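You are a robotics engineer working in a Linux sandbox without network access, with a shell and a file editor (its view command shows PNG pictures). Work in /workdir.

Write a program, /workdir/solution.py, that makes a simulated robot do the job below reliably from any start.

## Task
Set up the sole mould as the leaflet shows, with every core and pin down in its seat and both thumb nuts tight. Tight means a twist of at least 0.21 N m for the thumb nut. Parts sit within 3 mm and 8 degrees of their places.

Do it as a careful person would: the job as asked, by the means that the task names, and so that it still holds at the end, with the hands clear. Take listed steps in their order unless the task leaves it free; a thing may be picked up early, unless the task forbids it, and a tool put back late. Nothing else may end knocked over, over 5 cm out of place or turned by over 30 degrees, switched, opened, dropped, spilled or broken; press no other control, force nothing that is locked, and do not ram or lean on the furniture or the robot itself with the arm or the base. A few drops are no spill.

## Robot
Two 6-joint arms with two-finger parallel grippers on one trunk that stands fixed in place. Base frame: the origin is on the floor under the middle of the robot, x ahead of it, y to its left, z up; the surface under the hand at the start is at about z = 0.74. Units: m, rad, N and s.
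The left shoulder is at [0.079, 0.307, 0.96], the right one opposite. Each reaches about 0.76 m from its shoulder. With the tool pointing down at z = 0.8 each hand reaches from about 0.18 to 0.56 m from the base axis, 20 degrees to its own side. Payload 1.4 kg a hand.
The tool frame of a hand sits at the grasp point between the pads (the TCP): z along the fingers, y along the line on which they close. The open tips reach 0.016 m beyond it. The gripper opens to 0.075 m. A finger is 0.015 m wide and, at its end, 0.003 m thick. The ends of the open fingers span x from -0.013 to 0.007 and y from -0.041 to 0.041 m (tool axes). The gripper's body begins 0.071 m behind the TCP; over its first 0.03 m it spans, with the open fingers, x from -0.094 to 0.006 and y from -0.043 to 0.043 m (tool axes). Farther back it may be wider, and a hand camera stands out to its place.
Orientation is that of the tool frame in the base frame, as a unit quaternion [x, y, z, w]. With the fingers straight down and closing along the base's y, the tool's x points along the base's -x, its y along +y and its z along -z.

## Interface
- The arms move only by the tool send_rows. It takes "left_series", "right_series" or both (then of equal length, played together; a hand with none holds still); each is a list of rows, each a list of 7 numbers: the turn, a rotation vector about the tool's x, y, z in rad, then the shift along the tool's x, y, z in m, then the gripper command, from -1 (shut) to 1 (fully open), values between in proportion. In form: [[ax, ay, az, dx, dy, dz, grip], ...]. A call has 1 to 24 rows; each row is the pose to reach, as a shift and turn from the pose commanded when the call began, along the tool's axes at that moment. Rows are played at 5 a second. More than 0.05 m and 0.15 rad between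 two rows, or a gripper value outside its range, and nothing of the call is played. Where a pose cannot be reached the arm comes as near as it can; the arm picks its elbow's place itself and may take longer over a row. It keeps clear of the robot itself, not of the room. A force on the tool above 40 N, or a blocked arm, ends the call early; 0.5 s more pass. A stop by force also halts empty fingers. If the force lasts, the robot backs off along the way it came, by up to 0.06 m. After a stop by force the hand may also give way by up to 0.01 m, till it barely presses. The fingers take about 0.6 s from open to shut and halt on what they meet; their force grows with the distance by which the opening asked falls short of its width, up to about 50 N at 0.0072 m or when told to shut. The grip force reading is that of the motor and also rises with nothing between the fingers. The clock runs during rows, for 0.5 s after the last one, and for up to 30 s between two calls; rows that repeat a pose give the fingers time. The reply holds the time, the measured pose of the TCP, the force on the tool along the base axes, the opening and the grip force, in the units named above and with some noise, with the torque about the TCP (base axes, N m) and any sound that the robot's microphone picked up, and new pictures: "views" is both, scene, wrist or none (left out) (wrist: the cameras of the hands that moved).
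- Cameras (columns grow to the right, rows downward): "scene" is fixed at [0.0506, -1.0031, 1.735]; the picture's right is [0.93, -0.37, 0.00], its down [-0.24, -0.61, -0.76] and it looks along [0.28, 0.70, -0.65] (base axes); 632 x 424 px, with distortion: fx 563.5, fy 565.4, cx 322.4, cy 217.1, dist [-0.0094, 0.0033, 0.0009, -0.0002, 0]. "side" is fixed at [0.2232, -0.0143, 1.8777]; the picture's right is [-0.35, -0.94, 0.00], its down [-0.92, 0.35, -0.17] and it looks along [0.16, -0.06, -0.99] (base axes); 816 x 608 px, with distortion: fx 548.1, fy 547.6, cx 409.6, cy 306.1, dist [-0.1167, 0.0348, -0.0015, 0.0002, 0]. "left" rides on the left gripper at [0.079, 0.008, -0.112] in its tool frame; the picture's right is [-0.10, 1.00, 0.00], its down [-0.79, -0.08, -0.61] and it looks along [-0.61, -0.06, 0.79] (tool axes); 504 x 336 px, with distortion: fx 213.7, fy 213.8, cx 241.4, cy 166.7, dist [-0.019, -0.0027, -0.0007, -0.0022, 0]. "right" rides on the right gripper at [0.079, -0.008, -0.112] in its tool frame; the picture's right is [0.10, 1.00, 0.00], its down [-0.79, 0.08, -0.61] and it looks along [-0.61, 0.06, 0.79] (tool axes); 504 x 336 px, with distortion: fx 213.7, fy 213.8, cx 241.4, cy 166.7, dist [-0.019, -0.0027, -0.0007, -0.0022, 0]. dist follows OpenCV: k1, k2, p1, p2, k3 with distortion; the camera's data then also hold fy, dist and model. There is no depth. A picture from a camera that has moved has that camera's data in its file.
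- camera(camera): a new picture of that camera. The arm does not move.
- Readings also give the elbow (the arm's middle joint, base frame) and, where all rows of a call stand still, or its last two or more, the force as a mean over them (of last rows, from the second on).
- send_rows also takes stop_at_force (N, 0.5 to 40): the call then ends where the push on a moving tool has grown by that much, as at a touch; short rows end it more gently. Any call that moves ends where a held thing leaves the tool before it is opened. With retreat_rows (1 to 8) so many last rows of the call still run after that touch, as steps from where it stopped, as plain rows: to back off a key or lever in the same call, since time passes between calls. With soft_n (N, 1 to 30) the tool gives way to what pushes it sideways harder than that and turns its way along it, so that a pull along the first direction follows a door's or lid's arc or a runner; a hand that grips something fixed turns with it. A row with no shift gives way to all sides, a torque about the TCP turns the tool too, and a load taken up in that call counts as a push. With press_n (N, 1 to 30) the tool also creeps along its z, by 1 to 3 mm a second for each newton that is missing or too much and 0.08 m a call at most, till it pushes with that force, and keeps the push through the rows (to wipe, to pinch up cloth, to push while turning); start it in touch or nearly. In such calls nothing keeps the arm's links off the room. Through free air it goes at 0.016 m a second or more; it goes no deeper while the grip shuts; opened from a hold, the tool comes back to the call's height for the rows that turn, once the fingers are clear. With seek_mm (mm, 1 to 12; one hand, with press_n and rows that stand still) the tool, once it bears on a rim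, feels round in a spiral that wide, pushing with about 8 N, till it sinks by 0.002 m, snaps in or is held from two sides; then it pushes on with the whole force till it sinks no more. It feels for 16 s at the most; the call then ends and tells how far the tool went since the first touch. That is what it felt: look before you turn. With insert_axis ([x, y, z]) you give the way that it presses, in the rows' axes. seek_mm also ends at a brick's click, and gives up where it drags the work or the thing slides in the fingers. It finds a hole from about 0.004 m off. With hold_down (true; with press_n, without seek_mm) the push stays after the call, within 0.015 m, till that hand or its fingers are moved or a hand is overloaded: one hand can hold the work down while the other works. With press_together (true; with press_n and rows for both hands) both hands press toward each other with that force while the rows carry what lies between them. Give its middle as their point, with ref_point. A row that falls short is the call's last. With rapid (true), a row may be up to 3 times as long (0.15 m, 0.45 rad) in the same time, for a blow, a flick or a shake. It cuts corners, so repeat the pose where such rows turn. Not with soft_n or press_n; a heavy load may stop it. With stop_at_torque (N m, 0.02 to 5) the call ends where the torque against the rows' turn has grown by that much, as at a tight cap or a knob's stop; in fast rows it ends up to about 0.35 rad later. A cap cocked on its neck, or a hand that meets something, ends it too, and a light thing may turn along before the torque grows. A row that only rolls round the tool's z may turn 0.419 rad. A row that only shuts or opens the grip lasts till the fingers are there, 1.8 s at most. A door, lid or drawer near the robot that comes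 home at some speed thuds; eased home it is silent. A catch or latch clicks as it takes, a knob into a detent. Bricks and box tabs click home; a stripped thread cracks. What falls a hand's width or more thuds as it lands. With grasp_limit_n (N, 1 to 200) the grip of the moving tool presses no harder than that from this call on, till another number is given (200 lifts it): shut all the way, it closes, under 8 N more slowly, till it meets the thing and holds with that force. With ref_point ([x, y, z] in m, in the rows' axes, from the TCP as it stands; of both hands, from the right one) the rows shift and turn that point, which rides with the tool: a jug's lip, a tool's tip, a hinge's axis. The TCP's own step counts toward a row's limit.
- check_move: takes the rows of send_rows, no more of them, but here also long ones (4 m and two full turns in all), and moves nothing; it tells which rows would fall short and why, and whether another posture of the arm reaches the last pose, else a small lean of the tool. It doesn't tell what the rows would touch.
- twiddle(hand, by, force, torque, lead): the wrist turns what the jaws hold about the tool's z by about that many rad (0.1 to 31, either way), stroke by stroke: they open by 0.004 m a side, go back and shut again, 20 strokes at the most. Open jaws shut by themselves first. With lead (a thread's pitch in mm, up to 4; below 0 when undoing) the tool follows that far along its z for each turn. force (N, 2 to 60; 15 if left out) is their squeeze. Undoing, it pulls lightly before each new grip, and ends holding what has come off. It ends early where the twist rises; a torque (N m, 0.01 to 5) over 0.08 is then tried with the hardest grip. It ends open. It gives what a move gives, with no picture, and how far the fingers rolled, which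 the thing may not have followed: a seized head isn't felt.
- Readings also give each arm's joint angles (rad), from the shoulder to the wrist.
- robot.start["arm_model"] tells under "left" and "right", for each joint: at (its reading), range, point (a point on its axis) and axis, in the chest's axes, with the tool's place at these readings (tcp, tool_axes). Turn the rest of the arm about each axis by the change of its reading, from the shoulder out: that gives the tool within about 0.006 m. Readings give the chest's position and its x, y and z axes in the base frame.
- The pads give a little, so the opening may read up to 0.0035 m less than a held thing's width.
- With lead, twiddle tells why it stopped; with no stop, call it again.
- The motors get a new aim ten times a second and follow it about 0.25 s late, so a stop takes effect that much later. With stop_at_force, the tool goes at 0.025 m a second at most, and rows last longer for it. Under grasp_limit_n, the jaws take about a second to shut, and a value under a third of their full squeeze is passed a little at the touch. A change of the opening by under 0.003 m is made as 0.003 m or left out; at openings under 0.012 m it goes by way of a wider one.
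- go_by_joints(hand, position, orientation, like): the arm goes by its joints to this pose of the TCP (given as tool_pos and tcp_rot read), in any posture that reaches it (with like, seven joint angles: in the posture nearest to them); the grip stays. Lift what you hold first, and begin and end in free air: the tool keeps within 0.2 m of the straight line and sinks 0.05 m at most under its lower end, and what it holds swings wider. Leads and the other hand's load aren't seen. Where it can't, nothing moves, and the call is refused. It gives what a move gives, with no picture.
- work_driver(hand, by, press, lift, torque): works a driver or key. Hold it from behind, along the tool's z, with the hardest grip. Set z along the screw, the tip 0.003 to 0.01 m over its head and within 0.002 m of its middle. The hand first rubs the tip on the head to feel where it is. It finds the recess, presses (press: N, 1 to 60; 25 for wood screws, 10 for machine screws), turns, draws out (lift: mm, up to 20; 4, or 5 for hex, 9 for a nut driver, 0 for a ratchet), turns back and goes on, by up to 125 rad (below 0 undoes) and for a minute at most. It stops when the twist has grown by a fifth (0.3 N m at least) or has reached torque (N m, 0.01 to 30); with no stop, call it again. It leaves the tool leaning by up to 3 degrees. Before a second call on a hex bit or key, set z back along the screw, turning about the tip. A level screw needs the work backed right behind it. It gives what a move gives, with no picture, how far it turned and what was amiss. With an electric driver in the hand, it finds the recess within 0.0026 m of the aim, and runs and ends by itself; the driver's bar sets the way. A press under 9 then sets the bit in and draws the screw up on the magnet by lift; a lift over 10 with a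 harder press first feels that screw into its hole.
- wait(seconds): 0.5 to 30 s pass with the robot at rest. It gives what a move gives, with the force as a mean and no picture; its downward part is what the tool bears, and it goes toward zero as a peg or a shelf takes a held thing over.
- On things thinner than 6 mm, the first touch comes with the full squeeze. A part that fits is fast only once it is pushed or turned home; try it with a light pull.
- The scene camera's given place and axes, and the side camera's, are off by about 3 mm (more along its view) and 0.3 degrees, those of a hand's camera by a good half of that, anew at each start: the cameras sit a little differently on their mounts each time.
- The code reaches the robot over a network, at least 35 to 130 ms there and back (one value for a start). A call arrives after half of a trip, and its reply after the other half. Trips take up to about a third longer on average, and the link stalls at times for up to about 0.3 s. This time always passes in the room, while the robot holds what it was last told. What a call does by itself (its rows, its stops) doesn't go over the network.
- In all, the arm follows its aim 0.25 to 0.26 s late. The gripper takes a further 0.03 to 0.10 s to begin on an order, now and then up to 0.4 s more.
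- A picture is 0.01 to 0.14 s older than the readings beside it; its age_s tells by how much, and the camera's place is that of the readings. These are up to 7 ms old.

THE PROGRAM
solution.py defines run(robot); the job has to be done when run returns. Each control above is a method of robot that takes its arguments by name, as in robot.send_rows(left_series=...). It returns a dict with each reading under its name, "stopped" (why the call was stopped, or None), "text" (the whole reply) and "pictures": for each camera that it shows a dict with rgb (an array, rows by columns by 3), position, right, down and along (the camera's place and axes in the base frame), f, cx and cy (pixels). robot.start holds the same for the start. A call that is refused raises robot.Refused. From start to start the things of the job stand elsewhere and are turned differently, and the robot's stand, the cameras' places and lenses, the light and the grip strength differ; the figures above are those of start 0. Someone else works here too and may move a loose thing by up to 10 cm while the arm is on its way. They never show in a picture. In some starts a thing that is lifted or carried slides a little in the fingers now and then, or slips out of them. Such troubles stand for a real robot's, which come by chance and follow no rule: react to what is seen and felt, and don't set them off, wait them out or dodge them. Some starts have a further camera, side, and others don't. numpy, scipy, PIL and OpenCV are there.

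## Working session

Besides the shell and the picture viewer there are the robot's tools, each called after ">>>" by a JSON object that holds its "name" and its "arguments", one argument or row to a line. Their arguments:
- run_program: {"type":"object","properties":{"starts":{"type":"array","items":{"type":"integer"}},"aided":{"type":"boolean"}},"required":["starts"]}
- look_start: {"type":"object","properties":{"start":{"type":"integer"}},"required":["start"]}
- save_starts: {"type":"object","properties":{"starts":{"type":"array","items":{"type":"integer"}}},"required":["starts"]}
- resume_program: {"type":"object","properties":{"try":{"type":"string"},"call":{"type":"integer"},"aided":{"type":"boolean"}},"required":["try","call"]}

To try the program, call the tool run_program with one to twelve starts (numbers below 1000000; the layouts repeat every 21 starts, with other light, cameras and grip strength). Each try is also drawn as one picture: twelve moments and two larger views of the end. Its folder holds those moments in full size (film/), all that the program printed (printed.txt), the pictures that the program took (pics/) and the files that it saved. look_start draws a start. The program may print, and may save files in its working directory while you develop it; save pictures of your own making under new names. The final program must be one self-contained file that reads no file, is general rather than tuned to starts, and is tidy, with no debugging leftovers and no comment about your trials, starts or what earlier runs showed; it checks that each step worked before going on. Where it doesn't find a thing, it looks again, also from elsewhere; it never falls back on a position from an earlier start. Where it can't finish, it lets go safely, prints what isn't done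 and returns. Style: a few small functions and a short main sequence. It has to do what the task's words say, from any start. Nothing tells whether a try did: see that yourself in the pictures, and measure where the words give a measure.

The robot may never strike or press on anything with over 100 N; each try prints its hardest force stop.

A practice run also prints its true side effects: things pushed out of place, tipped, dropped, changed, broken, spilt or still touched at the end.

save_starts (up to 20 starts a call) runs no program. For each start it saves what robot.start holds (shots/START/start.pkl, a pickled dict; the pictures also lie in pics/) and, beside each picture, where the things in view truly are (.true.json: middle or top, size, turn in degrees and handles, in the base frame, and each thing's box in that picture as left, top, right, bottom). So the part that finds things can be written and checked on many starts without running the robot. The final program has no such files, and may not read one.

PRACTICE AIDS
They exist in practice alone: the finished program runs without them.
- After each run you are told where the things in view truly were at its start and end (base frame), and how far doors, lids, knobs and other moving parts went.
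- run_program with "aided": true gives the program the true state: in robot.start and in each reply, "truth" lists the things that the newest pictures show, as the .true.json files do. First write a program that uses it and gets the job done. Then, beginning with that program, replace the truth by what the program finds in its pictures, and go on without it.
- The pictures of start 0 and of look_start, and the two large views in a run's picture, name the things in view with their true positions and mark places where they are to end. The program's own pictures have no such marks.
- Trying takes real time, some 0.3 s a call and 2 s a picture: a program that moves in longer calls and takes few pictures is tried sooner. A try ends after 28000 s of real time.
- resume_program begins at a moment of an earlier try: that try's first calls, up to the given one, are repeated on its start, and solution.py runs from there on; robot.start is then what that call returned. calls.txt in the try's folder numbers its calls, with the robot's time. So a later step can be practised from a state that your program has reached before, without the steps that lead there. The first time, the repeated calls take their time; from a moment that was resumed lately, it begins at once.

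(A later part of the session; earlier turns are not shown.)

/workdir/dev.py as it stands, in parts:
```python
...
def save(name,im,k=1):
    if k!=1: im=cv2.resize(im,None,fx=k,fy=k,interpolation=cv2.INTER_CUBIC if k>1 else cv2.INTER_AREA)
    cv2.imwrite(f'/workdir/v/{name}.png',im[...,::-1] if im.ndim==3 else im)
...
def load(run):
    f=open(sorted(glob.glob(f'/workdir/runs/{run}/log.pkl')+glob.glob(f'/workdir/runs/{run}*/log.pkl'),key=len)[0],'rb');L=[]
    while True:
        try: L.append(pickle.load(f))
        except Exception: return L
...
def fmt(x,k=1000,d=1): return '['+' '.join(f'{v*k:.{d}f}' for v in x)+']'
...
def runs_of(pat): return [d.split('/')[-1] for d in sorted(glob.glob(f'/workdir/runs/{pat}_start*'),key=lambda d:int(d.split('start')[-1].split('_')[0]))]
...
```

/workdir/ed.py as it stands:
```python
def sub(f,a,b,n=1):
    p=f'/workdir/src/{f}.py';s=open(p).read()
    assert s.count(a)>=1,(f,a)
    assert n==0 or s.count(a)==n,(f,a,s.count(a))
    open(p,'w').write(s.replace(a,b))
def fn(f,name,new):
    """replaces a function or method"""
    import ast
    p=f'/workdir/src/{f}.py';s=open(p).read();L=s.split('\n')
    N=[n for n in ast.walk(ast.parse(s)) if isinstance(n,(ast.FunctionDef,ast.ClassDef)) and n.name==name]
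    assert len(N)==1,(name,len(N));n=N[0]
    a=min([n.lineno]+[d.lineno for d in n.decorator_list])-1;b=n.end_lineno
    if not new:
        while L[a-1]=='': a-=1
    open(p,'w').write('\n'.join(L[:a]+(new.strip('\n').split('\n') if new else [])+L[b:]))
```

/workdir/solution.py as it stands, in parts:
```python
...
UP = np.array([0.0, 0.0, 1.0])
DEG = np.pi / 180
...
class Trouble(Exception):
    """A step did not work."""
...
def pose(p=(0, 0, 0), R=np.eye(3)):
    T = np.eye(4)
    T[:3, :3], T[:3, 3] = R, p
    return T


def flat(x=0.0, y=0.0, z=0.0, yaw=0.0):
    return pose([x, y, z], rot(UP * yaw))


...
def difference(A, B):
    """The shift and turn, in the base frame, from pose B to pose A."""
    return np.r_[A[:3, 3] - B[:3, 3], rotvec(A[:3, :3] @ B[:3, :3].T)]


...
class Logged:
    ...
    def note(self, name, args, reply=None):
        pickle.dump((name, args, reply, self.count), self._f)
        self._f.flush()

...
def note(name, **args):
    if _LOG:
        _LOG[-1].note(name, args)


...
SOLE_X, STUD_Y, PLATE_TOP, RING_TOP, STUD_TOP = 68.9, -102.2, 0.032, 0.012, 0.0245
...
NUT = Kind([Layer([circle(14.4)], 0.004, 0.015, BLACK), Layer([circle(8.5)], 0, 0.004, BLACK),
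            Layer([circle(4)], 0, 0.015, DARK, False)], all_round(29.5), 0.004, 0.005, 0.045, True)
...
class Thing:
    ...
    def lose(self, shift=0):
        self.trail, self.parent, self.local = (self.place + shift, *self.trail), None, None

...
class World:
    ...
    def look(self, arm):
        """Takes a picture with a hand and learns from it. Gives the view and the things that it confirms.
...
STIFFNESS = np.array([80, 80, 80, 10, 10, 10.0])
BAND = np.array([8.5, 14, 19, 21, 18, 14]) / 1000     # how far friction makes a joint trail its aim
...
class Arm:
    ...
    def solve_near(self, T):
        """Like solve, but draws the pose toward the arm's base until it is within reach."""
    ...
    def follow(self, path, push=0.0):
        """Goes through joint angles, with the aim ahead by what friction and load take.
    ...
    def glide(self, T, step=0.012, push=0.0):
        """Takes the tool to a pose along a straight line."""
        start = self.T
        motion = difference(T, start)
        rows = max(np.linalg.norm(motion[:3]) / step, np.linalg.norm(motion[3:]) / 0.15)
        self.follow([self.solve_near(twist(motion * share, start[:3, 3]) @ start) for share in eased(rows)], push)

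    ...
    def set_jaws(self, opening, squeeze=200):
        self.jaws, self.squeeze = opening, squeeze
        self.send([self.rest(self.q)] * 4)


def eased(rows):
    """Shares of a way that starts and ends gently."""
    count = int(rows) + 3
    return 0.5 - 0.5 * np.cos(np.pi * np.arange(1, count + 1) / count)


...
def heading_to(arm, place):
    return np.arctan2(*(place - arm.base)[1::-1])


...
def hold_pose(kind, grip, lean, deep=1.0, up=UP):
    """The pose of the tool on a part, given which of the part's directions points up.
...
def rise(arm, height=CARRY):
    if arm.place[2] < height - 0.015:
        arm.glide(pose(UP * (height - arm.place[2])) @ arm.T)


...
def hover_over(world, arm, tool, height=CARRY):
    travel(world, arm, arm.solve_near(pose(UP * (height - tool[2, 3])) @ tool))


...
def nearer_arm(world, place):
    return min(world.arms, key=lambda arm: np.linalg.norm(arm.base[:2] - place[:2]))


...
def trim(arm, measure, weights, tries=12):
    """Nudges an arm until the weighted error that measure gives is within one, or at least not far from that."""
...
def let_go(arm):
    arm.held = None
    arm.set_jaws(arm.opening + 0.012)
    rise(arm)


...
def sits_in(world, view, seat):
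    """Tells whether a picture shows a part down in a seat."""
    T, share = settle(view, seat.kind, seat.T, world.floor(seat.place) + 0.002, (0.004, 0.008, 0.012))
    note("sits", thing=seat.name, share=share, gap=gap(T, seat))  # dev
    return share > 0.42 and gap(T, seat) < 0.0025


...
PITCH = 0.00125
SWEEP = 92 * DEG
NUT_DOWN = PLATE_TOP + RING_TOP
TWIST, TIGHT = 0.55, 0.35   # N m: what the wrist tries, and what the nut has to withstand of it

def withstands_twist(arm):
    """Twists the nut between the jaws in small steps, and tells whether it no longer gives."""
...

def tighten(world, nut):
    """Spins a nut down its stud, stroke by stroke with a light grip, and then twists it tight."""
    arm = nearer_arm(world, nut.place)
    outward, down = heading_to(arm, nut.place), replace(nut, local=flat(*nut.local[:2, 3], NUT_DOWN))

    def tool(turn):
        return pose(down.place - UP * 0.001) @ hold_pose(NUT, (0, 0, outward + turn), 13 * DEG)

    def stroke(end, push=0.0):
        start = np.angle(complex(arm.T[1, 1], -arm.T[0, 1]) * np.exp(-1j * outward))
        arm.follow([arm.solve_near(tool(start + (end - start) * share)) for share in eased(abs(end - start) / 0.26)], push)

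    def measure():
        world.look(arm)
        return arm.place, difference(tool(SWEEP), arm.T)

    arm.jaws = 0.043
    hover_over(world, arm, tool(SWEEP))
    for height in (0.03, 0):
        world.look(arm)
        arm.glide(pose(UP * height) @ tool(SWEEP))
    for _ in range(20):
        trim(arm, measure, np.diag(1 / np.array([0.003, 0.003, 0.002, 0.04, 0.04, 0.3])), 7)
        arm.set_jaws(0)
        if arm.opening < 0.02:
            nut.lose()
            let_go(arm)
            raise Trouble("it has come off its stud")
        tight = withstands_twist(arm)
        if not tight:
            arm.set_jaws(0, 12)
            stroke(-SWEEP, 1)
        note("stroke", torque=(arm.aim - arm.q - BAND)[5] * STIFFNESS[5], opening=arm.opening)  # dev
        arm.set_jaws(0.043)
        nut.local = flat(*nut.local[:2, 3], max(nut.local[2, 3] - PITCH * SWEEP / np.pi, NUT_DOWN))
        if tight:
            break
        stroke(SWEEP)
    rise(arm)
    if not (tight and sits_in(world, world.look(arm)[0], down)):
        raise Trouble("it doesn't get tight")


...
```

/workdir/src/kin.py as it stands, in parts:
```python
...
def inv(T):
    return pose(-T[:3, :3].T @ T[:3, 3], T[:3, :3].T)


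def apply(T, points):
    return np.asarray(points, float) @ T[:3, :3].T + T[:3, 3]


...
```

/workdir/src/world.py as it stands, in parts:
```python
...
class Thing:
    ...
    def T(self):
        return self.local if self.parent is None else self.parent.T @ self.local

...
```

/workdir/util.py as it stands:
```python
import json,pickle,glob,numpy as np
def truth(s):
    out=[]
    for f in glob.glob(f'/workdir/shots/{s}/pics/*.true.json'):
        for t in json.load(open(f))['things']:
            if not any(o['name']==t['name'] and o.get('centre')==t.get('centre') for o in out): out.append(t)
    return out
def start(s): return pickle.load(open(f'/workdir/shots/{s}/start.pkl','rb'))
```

```bash
cd /workdir; python3 - <<'E'
exec(open('dev.py').read())
R=[]
for run in runs_of('023')+runs_of('019')+runs_of('017'):
    L=load(run);tw=[];P=[];rows=[]
    for n,g,r,c in L:
        if n=='camera' and r.get('truth'): tr=r['truth']
        if n=='look': th=g['things']
        if n=='state': st=g
        if n=='twist':
            nut=min((T for k,T in th.items() if 'nut' in k),key=lambda T:np.linalg.norm(T[:3,3]-st['tool'][:3,3]))
            tw.append(g['turned']*1000);P.append(np.r_[apply(inv(st['tool']),np.r_[nut[:2,3],0.784+0.0095]),st['opening']])
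            o=min((o for o in tr if 'nut' in o['name']),key=lambda o:np.linalg.norm(o['centre']-nut[:3,3]))
        if n=='stroke':
            if o['centre'][2]<=0.791: print(run[:3],run[9:],c,st['hand'][0],o['yaw'],fmt(P[0]),fmt(P[-1]),','.join(f'{t:.0f}' for t in tw))
            tw=[];P=[]
E
```

```text
023 84 571 l -142.0 [1.2 1.0 9.9 27.1] [1.7 1.0 9.7 27.1] 15,9,8,9,7,7
023 84 765 r -121.0 [3.6 -1.4 11.7 28.3] [3.7 -1.1 11.8 28.3] 8,6,8,7,7,6
023 85 656 l -146.0 [1.3 -1.2 11.7 27.3] [2.5 -1.2 11.7 27.0] 31,27,24,22,18,15
023 85 671 l -152.0 [0.3 -0.3 10.9 27.5] [0.3 -0.3 10.9 27.5] 57
023 85 690 l -153.0 [0.7 0.0 10.6 27.8] [0.7 0.0 10.6 27.8] 45
023 85 701 l -153.0 [0.8 -0.7 10.5 27.8] [0.8 -0.7 10.5 27.8] 45
023 85 716 l -154.0 [0.5 -0.8 9.5 27.8] [0.5 -0.8 9.5 27.8] 57
023 85 738 l -154.0 [1.2 -0.4 10.7 27.8] [1.2 -0.4 10.7 27.8] 53
023 85 755 l -154.0 [0.5 0.2 10.1 28.4] [2.4 0.3 9.9 27.5] 11,16,17,20,18,41
023 85 769 l -155.0 [0.7 -0.9 9.5 28.1] [0.7 -0.9 9.5 28.1] 48
023 85 787 l -155.0 [1.3 1.2 10.7 28.4] [2.6 1.5 10.5 28.1] 10,10,12,14,18,18
023 85 937 r -136.0 [-0.7 1.7 11.2 27.0] [-1.0 1.7 11.3 27.0] 36,29,27,25,22,21
023 85 947 r -148.0 [-0.8 1.2 10.5 28.6] [-1.3 1.4 10.4 28.6] 13,8,9,7,7,7
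023 86 793 l -146.0 [3.0 -0.6 11.8 27.0] [3.8 -0.2 11.6 27.0] 32,28,27,26,23,17
023 86 815 l -156.0 [1.4 -0.4 8.4 28.5] [2.0 -0.8 7.9 28.5] 11,10,12,10,11,13
023 86 946 r -136.0 [0.1 1.6 11.1 27.0] [0.1 1.6 11.1 27.0] 44
023 86 956 r -153.0 [0.3 1.9 10.6 28.8] [-0.2 1.6 10.9 28.8] 14,15,9,7,10,7
023 87 668 l 32.0 [0.3 -0.0 11.0 27.2] [0.2 0.1 10.9 27.2] 29,20,19,18,15,15
023 87 814 r -134.0 [0.6 2.1 10.9 27.2] [-0.4 1.9 11.1 27.2] 22,21,20,19,16,13
023 88 565 l -132.0 [-0.7 -0.1 7.7 28.3] [-0.7 0.3 7.9 28.3] 7,8,8,6,7,7
023 88 737 r -128.0 [5.6 -0.4 9.2 26.9] [5.4 -0.6 9.5 26.9] 19,12,14,11,9,8
023 89 520 l -102.0 [2.1 1.6 11.1 27.2] [2.0 0.9 11.2 27.2] 35,29,28,25,22,22
023 89 530 l -116.0 [2.1 1.4 10.8 28.8] [2.0 1.5 10.8 28.8] 8,7,7,7,8,7
023 89 666 r -177.0 [0.0 0.2 9.8 27.0] [-0.7 0.5 10.0 27.0] 18,17,18,11,10,7
023 90 539 l -134.0 [-0.7 0.1 10.7 28.1] [-0.5 -0.0 10.8 28.1] 13,7,7,7,7,7
023 90 661 r -136.0 [1.3 0.3 10.5 27.0] [1.3 0.3 10.5 27.0] 41
023 90 672 r -149.0 [0.3 0.1 11.1 28.7] [-1.7 0.1 11.2 28.1] 26,23,24,28,46
023 90 682 r -151.0 [-1.5 0.2 11.6 28.7] [-0.3 -0.1 11.3 28.7] 9,12,11,12,14,13
023 91 568 l -147.0 [0.2 1.3 11.2 27.1] [0.6 1.2 11.0 27.1] 35,37,31,26,23,22
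023 91 578 l -161.0 [2.2 1.6 10.8 28.6] [2.3 1.6 10.7 28.6] 9,8,9,7,8,9
023 91 716 r -137.0 [2.2 -1.8 9.5 26.8] [2.2 -1.8 9.5 26.8] 38
023 91 726 r -156.0 [2.0 -1.4 9.8 28.8] [2.3 -1.6 9.8 28.8] 7,7,7,7,7,6
023 98 586 l -148.0 [0.0 0.3 11.8 27.2] [0.0 0.3 11.8 27.2] 38
023 98 598 l -165.0 [1.2 -0.3 8.1 28.8] [1.0 -0.5 8.0 28.8] 7,7,7,7,7,8
023 98 744 r -124.0 [1.7 0.4 11.3 27.8] [1.0 0.3 11.5 27.8] 11,7,7,6,6,6
023 99 585 l -147.0 [1.2 1.4 10.7 27.0] [0.5 1.1 11.2 27.0] 35,34,30,25,22,20
023 99 597 l -157.0 [0.9 0.7 9.5 28.4] [2.3 0.5 9.3 28.1] 10,13,12,14,14,15
023 99 787 r -129.0 [-0.0 -0.3 10.7 27.3] [-0.2 -0.3 10.7 27.3] 11,12,9,7,6,6
023 104 582 l -103.0 [-0.4 0.5 7.6 26.9] [-0.6 0.1 7.6 26.9] 32,31,26,23,28,20
023 104 596 l -119.0 [0.0 0.7 9.0 28.7] [-0.1 0.6 9.0 28.7] 7,7,7,7,5,7
023 104 755 r -159.0 [-1.9 -1.0 10.7 28.7] [-0.9 -1.1 10.5 28.7] 9,7,6,8,6,7
019 40 527 l -102.0 [-0.8 -0.8 11.4 26.9] [-0.4 -0.4 11.4 26.9] 37,35,32,31,32,27
019 40 537 l -117.0 [-0.7 -0.8 11.2 28.9] [-0.6 -0.4 11.4 28.9] 13,10,7,8,8,7
019 40 689 r -134.0 [-2.1 0.8 11.8 26.9] [-1.1 0.5 11.6 26.9] 26,26,20,20,16,13
019 42 585 l -131.0 [2.1 -0.2 10.7 28.4] [2.0 -0.3 10.8 28.4] 11,7,7,7,8,7
019 42 731 r -118.0 [-0.2 0.4 10.7 28.4] [-0.3 0.5 10.9 28.8] 12,12,7,8,7,7
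019 43 607 l -144.0 [1.5 -1.0 8.7 27.0] [1.4 -0.0 9.0 27.0] 10,9,9,10,7,8
019 44 557 l -139.0 [0.8 0.9 10.9 27.6] [-0.0 1.1 10.7 27.6] 8,8,7,7,6,6
019 44 688 r -135.0 [0.3 -0.7 10.8 27.0] [0.3 -0.7 10.8 27.0] 38
019 44 698 r -151.0 [0.1 -0.5 10.0 28.8] [0.8 -0.6 9.9 28.8] 10,9,9,8,8,7
019 45 697 l 77.0 [0.3 0.0 12.0 27.1] [-0.3 0.2 12.2 27.1] 34,28,27,25,23,19
019 45 709 l 63.0 [2.0 0.0 10.2 28.6] [2.0 0.3 10.3 28.6] 9,8,7,9,7,8
019 45 871 r -129.0 [-1.2 2.4 9.5 27.3] [-1.5 2.5 9.9 27.3] 13,12,10,10,8,8
019 46 824 l -132.0 [-0.3 0.8 9.4 28.1] [-1.5 1.3 9.7 28.1] 10,9,11,7,11,8
019 46 1027 r 49.0 [-0.8 -0.8 10.6 27.0] [-0.7 -0.7 10.6 27.0] 19,15,11,10,9,8
019 47 523 l -102.0 [1.5 2.0 10.4 27.1] [1.8 1.8 10.3 26.9] 36,34,28,25,22,21
019 47 533 l -114.0 [0.7 1.8 10.7 28.6] [-0.1 2.0 10.9 28.6] 9,9,7,7,7,8
019 47 711 r -177.0 [0.8 -1.2 9.7 26.9] [0.4 -1.0 9.9 26.9] 13,12,10,10,10,8
019 48 612 l -140.0 [1.3 -0.1 10.7 27.3] [1.4 0.1 10.8 27.3] 14,14,10,9,7,8
019 48 744 r -136.0 [0.1 0.8 9.6 27.2] [-0.7 1.0 9.7 27.2] 34,33,30,33,24,26
019 48 754 r -152.0 [0.6 1.0 10.9 28.8] [0.6 1.1 11.0 28.8] 8,7,8,7,7,8
019 49 544 l -147.0 [0.3 -0.4 11.2 27.0] [0.8 0.1 11.3 27.0] 37,27,33,28,28,24
019 49 554 l -162.0 [1.1 0.1 11.5 28.6] [0.6 -0.1 11.6 28.6] 8,7,7,7,7,6
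019 49 685 r -136.0 [2.0 0.4 9.8 27.1] [2.0 0.4 9.8 27.1] 40
019 49 695 r -153.0 [1.2 0.9 9.5 28.8] [1.4 0.6 9.8 28.8] 11,11,10,9,8,6
019 51 597 l -147.0 [1.2 -0.1 10.7 27.0] [1.2 -0.1 10.7 27.0] 38
019 51 609 l -159.0 [1.3 -1.3 9.1 28.4] [1.8 -0.8 8.8 28.4] 9,9,10,7,8,10
019 51 787 r -128.0 [0.0 1.4 9.5 27.4] [0.2 1.2 9.5 27.4] 13,11,9,10,7,7
017 18 560 l -128.0 [2.7 -0.1 10.4 28.6] [2.7 -0.1 10.4 28.6] 14,10,11,7,9,8
017 18 687 r -130.0 [0.5 1.6 9.5 27.3] [0.4 1.4 9.6 27.3] 16,16,10,10,7,8
017 21 549 l -129.0 [1.8 1.4 11.3 28.6] [1.7 1.3 11.3 28.6] 17,10,11,8,13,11
017 21 714 r -112.0 [-1.7 -1.5 11.4 28.8] [-2.0 -1.4 11.4 28.8] 11,8,8,8,6,7
017 23 588 l -147.0 [1.6 -0.1 11.7 27.2] [1.7 -0.6 11.8 27.2] 34,35,34,29,24,24
017 23 600 l -162.0 [1.7 -0.3 11.0 28.8] [2.0 0.2 10.6 28.8] 10,9,8,7,6,7
017 23 736 r -172.0 [0.3 1.2 10.3 27.4] [0.5 1.0 10.1 27.4] 15,13,10,8,5,7
017 24 655 l 125.0 [-1.1 1.3 8.3 27.0] [-0.7 0.6 7.9 27.0] 14,13,11,10,9,9
017 24 825 r -135.0 [1.9 -1.3 11.8 27.1] [1.9 -1.3 11.8 27.1] 38
017 24 837 r -147.0 [0.8 -1.1 10.4 28.5] [0.8 -1.1 10.3 28.3] 11,11,11,9,9,15
017 25 587 l -135.0 [-0.5 0.6 8.6 28.1] [0.2 0.5 8.6 28.1] 22,10,6,5,6,6
017 25 727 r -130.0 [-0.5 -0.8 9.4 26.8] [-0.8 -0.7 9.4 26.8] 13,13,10,9,11,7
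017 26 647 l -131.0 [1.5 0.7 11.2 28.3] [1.0 0.2 11.0 28.3] 8,7,7,7,7,7
017 26 783 r -178.0 [-1.0 -0.4 10.8 27.1] [-1.3 -0.3 10.8 27.1] 24,21,14,17,13,11
017 27 628 l -133.0 [0.0 -0.6 12.4 28.3] [-1.1 -0.5 12.8 28.3] 12,12,10,8,7,7
017 27 760 r -136.0 [1.0 1.1 9.9 27.1] [1.0 1.1 9.9 27.1] 44
017 27 772 r -151.0 [4.1 0.7 9.3 28.8] [4.8 0.6 9.3 28.8] 10,10,8,8,8,7
017 28 516 l -147.0 [0.4 1.2 11.4 27.0] [0.1 1.0 11.4 27.0] 34,33,35,29,28,21
017 28 526 l -159.0 [1.5 1.2 11.4 28.5] [1.0 1.0 11.7 28.5] 18,12,12,9,12,7
017 28 672 r -156.0 [0.9 0.1 9.1 28.8] [0.4 -0.2 9.3 28.8] 13,10,10,8,8,7
017 30 521 l -148.0 [2.0 1.0 11.6 27.0] [2.0 1.0 11.6 27.0] 43
017 30 533 l -164.0 [0.9 0.7 11.4 28.8] [0.3 0.1 11.4 28.8] 16,9,8,7,8,7
017 30 707 r -127.0 [0.7 1.6 11.4 27.4] [0.1 1.3 11.3 27.4] 16,11,8,7,7,7
017 34 603 l -148.0 [0.6 -0.6 10.1 27.0] [0.6 -0.6 10.1 27.0] 47
017 34 615 l -168.0 [1.1 -0.4 11.7 28.8] [1.2 -0.4 11.5 28.8] 12,9,10,9,8,7
017 34 779 r -129.0 [3.3 -0.1 10.8 27.0] [3.4 0.2 10.6 27.0] 12,9,12,8,10,8
017 35 605 l -147.0 [0.5 0.9 10.7 27.0] [-0.8 0.4 11.1 27.0] 35,27,28,27,22,19
017 35 615 l -162.0 [0.4 0.7 10.5 28.9] [0.5 0.6 10.6 28.9] 9,7,8,9,7,8
017 35 755 r -128.0 [0.2 -1.4 10.6 27.4] [0.1 -1.2 10.8 27.4] 15,9,6,6,6,8
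```

```bash
cd /workdir; python3 - <<'E'
exec(open('dev.py').read())
for run,a,b in [('023_start84',668,686),('023_start85',452,469),('023_start87',568,584),('023_start85',672,687)]:
    print(run)
    for n,g,r,c in load(run):
        if n=='state': st=g
        if a<=c<=b and n=='trim': print(' ',c,fmt(g['error'],1000,1),'q2',f"{st['q'][2]:.3f}",end='')
        if a<=c<=b and n=='nudge': print(' dq',fmt(g['dq'],1000,0),'got',fmt(g['got'],1000,0),end='')
        if a<=c<=b and n=='look': print()
    print()
E
```

```text
023_start84

  668 [2.8 0.3 -1.8 -7.1 -26.0 5.3] q2 -0.193
  675 [-3.7 1.0 -2.0 2.1 1.4 8.4] q2 -0.197 dq [5 0 8 0 0 -1] got [4 -8 4 -5 -2 -2]
  677 [-3.3 -3.4 -2.8 0.1 5.6 -5.6] q2 -0.200 dq [-4 0 12 0 0 4] got [-3 -6 3 -4 1 5]
  679 [-6.5 -0.9 -4.4 -2.4 10.2 5.9] q2 -0.206 dq [0 0 18 0 9 0] got [-1 -6 -2 8 9 1]
  681 [-6.2 -2.5 -7.2 -10.9 4.0 6.6] q2 -0.217 dq [0 0 29 -12 0 -6] got [1 -6 16 -13 1 -7]
  683 [-6.2 -2.5 -5.8 -12.0 7.9 -2.0] q2 -0.212 dq [0 0 23 0 0 -16] got [0 -4 -3 11 -1 -14]
  685 [-6.4 -2.5 -8.3 -10.5 6.3 -16.7] q2 -0.222
023_start85

  453 [11.3 -5.6 -21.3 -5.5 -8.3 10.6] q2 -0.981
  455 [11.1 -5.5 -21.2 -6.1 -9.0 12.0] q2 -1.001
  457 [11.5 -5.7 -21.1 -6.7 -8.5 13.3] q2 -0.991
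  459 [10.8 -5.5 -21.2 -5.2 -6.8 14.4] q2 -0.985
  461 [10.4 -5.2 -21.2 -6.2 -7.6 14.6] q2 -1.018
  463 [10.9 -5.5 -21.2 -7.7 -9.1 16.6] q2 -1.005
  465 [10.6 -5.5 -21.2 -8.0 -9.5 18.0] q2 -1.023
  467 [10.5 -5.5 -21.2 -8.3 -10.4 18.8] q2 -1.031
023_start87

  573 [-3.4 2.9 -2.2 8.1 9.5 3.4] q2 -0.569 dq [0 0 8 7 2 0] got [-1 -6 -10 4 2 -1]
  575 [-5.8 3.9 -5.7 10.5 18.0 -0.4] q2 -0.586 dq [0 0 22 0 0 4] got [-0 -7 10 -3 0 5]
  577 [-5.5 3.7 -6.5 11.0 18.3 3.9] q2 -0.582 dq [0 0 25 0 0 -9] got [-1 -9 13 -7 -0 -11]
  579 [-5.7 3.9 -7.0 14.3 22.3 -8.3] q2 -0.573 dq [0 0 26 0 0 -9] got [-1 -11 21 -11 -1 -11]
  581 [-5.5 4.0 -6.9 17.9 26.3 -20.3] q2 -0.561 dq [0 0 26 0 2 -7] got [0 -8 15 -7 2 -10]
  583 [-5.6 3.8 -6.9 18.7 28.8 -30.5] q2 -0.554
023_start85

  674 [4.1 -1.3 -5.3 8.2 8.7 3.6] q2 -1.006
  676 [1.6 -1.1 -5.2 9.6 21.1 0.3] q2 -1.010 dq [0 0 20 -25 0 3] got [-1 -2 -6 -5 -1 4]
  678 [-1.1 0.8 -7.4 15.5 31.6 5.3] q2 -1.035 dq [0 0 30 -20 0 3] got [1 -20 56 -18 1 6]
  680 [3.8 -2.6 -2.0 4.0 13.4 10.4] q2 -0.994 dq [0 0 7 -23 0 3] got [-1 -14 9 -33 1 1]
  682 [-5.2 3.5 -7.7 26.2 47.5 11.4] q2 -0.995
  684 [-2.8 2.0 -5.2 21.6 39.7 7.7] q2 -0.954 dq [0 0 21 -5 0 5] got [-1 -5 27 -16 1 6]
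  686 [-1.1 0.6 -0.4 16.9 32.6 12.1] q2 -0.941
```

```bash
cd /workdir; python3 - <<'E'
exec(open('dev.py').read())
R=[]
for run in runs_of('023')+runs_of('019'):
    ph=0
    for n,g,r,c in load(run):
        if n=='plan': ph=0
        if n=='took': ph=1
        if n=='sits' and 'nut' in g['thing']: ph=2
        if n=='trim': e=g['error']
        if n=='nudge': R.append(np.r_[ph,g['dq'],g['got'],e[2],g['q'][2],g['q'][1],int(run[9:]),g['hand']=='left',c])
R=np.array(R);np.save('v/nudges.npy',R)
for ph in range(3):
    for lo,hi in((-.03,-.012),(-.012,-.001),(.001,.012),(.012,.03)):
        s=R[(R[:,0]==ph)&(R[:,2]==0)&(R[:,3]>lo)&(R[:,3]<hi)]
        if len(s): print(ph,lo,hi,len(s),'shoulder got',np.percentile(s[:,8]*1000,[5,25,50,75,95]).round(1),'elbow err',np.percentile((s[:,9]-s[:,3])*1000,[5,25,50,75,95]).round(1))
s=R[R[:,0]==2]
for st in np.unique(s[:,16]): print(int(st),[int(((s[:,16]==st)&(s[:,17]==h)).sum()) for h in(1,0)],np.median(s[(s[:,16]==st)&(s[:,17]==1),14]).round(2) if ((s[:,16]==st)&(s[:,17]==1)).any() else '',end=' | ')
E
```

```text
0 -0.03 -0.012 6 shoulder got [-8.4 -5.5  3.   3.8  4. ] elbow err [-3.5  6.1 11.7 19.9 23.5]
0 0.001 0.012 2 shoulder got [-5.2 -4.  -2.5 -1.   0.2] elbow err [ 2.2  4.9  8.2 11.5 14.1]
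0 0.012 0.03 10 shoulder got [-14.  -10.   -8.6  -3.6   0.9] elbow err [-20.7 -16.7 -11.9  -8.9  -0.1]
2 -0.012 -0.001 12 shoulder got [-12.2  -3.4   2.2   3.2   4.3] elbow err [-9.  -1.1  1.9 14.3 31.5]
2 0.001 0.012 125 shoulder got [-7.6 -5.5 -2.6  0.2  3.1] elbow err [-22.3  -8.6  -1.4   3.6  11.1]
2 0.012 0.03 122 shoulder got [-20.   -8.3  -5.2  -1.4   5. ] elbow err [-26.7 -15.8  -5.1   5.6  28.4]
40 [0, 7]  | 42 [13, 3] -0.66 | 43 [18, 0] -0.93 | 44 [18, 1] -0.94 | 45 [17, 0] -0.58 | 46 [18, 0] -0.68 | 47 [0, 9]  | 48 [33, 0] -0.85 | 49 [2, 0] -0.79 | 51 [27, 10] -0.68 | 84 [1, 24] -0.64 | 85 [47, 0] -0.95 | 86 [27, 0] -0.94 | 87 [15, 4] -0.58 | 88 [10, 15] -0.69 | 89 [1, 1] -0.66 | 98 [3, 6] -0.71 | 99 [2, 26] -0.73 | 104 [15, 11] -0.66 | 
```

```bash
cd /workdir; python3 - <<'E'
exec(open('dev.py').read())
for run in runs_of('023')+runs_of('019'):
    E={'left':[],'right':[]};first=False
    for n,g,r,c in load(run):
        if n=='state': st=g
        if n=='stroke': first=True
        if n in('sits','trouble'): first=False
        if n=='trim' and first: E[st['hand']].append(np.r_[g['error'],st['q'][2]]);first=False
    print(run[9:],*[f"{h[0]} {fmt(np.mean(e,0),1000,0)}+-{fmt(np.std(e,0)[:3],1000,1)}" for h,e in E.items() if e])
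E
```

```text
84 l [-2 1 -1 2 5 3 -647]+-[0.7 0.5 0.5] r [-4 1 -1 2 3 9 -189]+-[0.4 0.4 0.2]
85 l [5 -2 -4 7 7 1 -952]+-[1.4 0.8 1.6] r [-1 2 -1 1 5 4 -212]+-[0.5 0.3 0.3]
86 l [3 1 -3 4 2 6 -935]+-[2.0 1.4 2.3] r [-0 -1 -1 0 5 -0 -325]+-[0.9 0.7 0.5]
87 l [-3 3 -2 7 9 4 -569]+-[0.4 0.4 0.5] r [-2 1 -1 -4 7 7 -236]+-[0.5 0.4 0.4]
88 l [-2 3 -2 8 10 6 -689]+-[0.7 0.4 0.4] r [-3 4 -0 4 5 5 -246]+-[0.5 0.4 0.4]
89 l [-1 2 -2 8 8 5 -672]+-[0.5 0.4 0.4] r [-2 -0 -0 0 3 8 -176]+-[0.6 0.5 0.3]
90 l [-0 2 -1 4 4 5 -848]+-[0.4 0.3 0.4] r [-1 2 -1 -2 1 4 -315]+-[0.7 0.3 0.4]
91 l [0 0 -1 -1 3 9 -779]+-[0.4 0.4 0.3] r [-1 -1 0 -2 -2 3 -262]+-[0.3 0.3 0.3]
92
98 l [-2 2 -1 5 7 3 -703]+-[0.5 0.5 0.6] r [-0 1 -2 -1 4 0 -200]+-[0.6 0.8 0.6]
99 l [1 1 -1 2 -1 5 -739]+-[1.1 0.6 0.5] r [-1 -0 -3 2 7 5 -200]+-[0.4 0.4 0.4]
104 l [-2 1 -2 4 5 4 -663]+-[1.0 0.5 0.7] r [-3 2 -1 3 2 6 -314]+-[0.4 0.7 0.6]
40 l [-0 2 -1 7 1 7 -907]+-[0.5 0.4 0.4] r [-3 2 -2 2 8 9 -242]+-[0.6 0.5 0.3]
41
42 l [-2 0 -2 2 6 5 -653]+-[0.7 0.6 0.5] r [-2 2 -1 -1 7 9 -169]+-[0.6 0.4 0.4]
43 l [5 -3 -5 7 7 0 -938]+-[1.6 1.4 2.1]
44 l [2 0 -3 5 2 6 -938]+-[2.9 2.0 1.2] r [-2 -0 -1 5 5 2 -345]+-[0.4 0.2 0.3]
45 l [-3 3 -2 7 7 2 -567]+-[0.6 0.6 0.4] r [-1 1 -1 -3 7 5 -226]+-[0.6 0.5 0.4]
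46 l [-1 2 -3 9 7 3 -681]+-[0.9 0.7 0.4] r [-1 1 -0 6 1 5 -251]+-[0.6 0.6 0.6]
47 l [-1 1 -1 3 9 5 -668]+-[0.3 0.4 0.3] r [-4 -0 -0 -1 6 6 -184]+-[0.9 0.3 0.4]
48 l [1 4 -1 6 3 4 -851]+-[0.6 0.2 0.4] r [-0 0 -1 2 -2 3 -317]+-[0.6 0.3 0.3]
49 l [-0 1 -2 0 2 10 -789]+-[0.3 0.3 0.4] r [-0 1 -1 -3 0 4 -242]+-[0.5 0.4 0.4]
50
51 l [-4 3 -2 7 14 3 -671]+-[0.9 0.7 0.2] r [1 0 -2 -3 3 5 -227]+-[0.6 0.4 0.4]
```

```bash
cd /workdir; python3 - <<'E'
from ed import *
fn('job','tighten','''
def tighten(world, nut):
    """Spins a nut down its stud, stroke by stroke with a light grip, and then twists it tight."""
    arm, miss = nearer_arm(world, nut.place), np.zeros(3)
    outward, down = heading_to(arm, nut.place), replace(nut, local=flat(*nut.local[:2, 3], NUT_DOWN))

    def tool(turn, shift=0):
        return pose(down.place - UP * 0.001 + shift) @ hold_pose(NUT, (0, 0, outward + turn), 13 * DEG)

    def stroke(end, shift=0, push=0.0):
        start = np.angle(complex(arm.T[1, 1], -arm.T[0, 1]) * np.exp(-1j * outward))
        shares = eased(abs(end - start) / 0.26)
        arm.follow([arm.solve_near(tool(start + (end - start) * share, shift * share)) for share in shares], push)

    def measure():
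        world.look(arm)
        return arm.place, difference(tool(back), arm.T)

    arm.jaws = NUT_JAWS
    hover_over(world, arm, tool(0))
    for height in (0.03, 0):
        world.look(arm)
        arm.glide(tool(0, UP * height))
    for back in SWEEP - np.tile([0, 20], 10) * DEG:  # at some angles the jaws get no purchase on the knurl
        stroke(back, miss)
        miss = np.clip(miss + 0.7 * (tool(back) - arm.T)[:3, 3], -0.004, 0.004)
        trim(arm, measure, np.diag(1 / np.array([0.003, 0.003, 0.0025, 0.04, 0.04, 0.3])), 7)
        arm.set_jaws(0)
        if arm.opening < 0.02:
            nut.lose()
            let_go(arm)
            raise Trouble("it has come off its stud")
        tight = withstands_twist(arm)
        if not tight:
            arm.set_jaws(0, 12)
            stroke(-SWEEP, push=1)
        note("stroke", torque=(arm.aim - arm.q - BAND)[5] * STIFFNESS[5], opening=arm.opening)  # dev
        arm.set_jaws(NUT_JAWS)
        nut.local = flat(*nut.local[:2, 3], max(nut.local[2, 3] - PITCH * (back + SWEEP) / (2 * np.pi), NUT_DOWN))
        if tight:
            break
    rise(arm)
    if not (tight and sits_in(world, world.look(arm)[0], down)):
        raise Trouble("it doesn't get tight")
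''')
sub('job','''NUT_DOWN = PLATE_TOP + RING_TOP
''','''NUT_JAWS = 0.043
NUT_DOWN = PLATE_TOP + RING_TOP
''')
E
cat build.sh; cat > final.sh <<'E'
#!/bin/bash
cd /workdir
cat src/{kin,shapes,vision,world,arm,plan,job}.py | grep -v '# dev$' > solution.py
python3 -m py_compile solution.py && ! grep -n 'note(\|logged\|pickle\|open(' solution.py; wc -l solution.py
E
chmod +x final.sh; ./final.sh; awk 'length>120' solution.py | wc -l; ./build.sh; python3 -m py_compile solution.py
```

```text
#!/bin/bash
cd /workdir
cat src/kin.py src/log.py src/shapes.py src/vision.py src/world.py src/arm.py src/plan.py src/job.py $1 > solution.py
python3 -c "import ast;ast.parse(open('solution.py').read())" && wc -l solution.py
1761 solution.py
33
1824 solution.py
```

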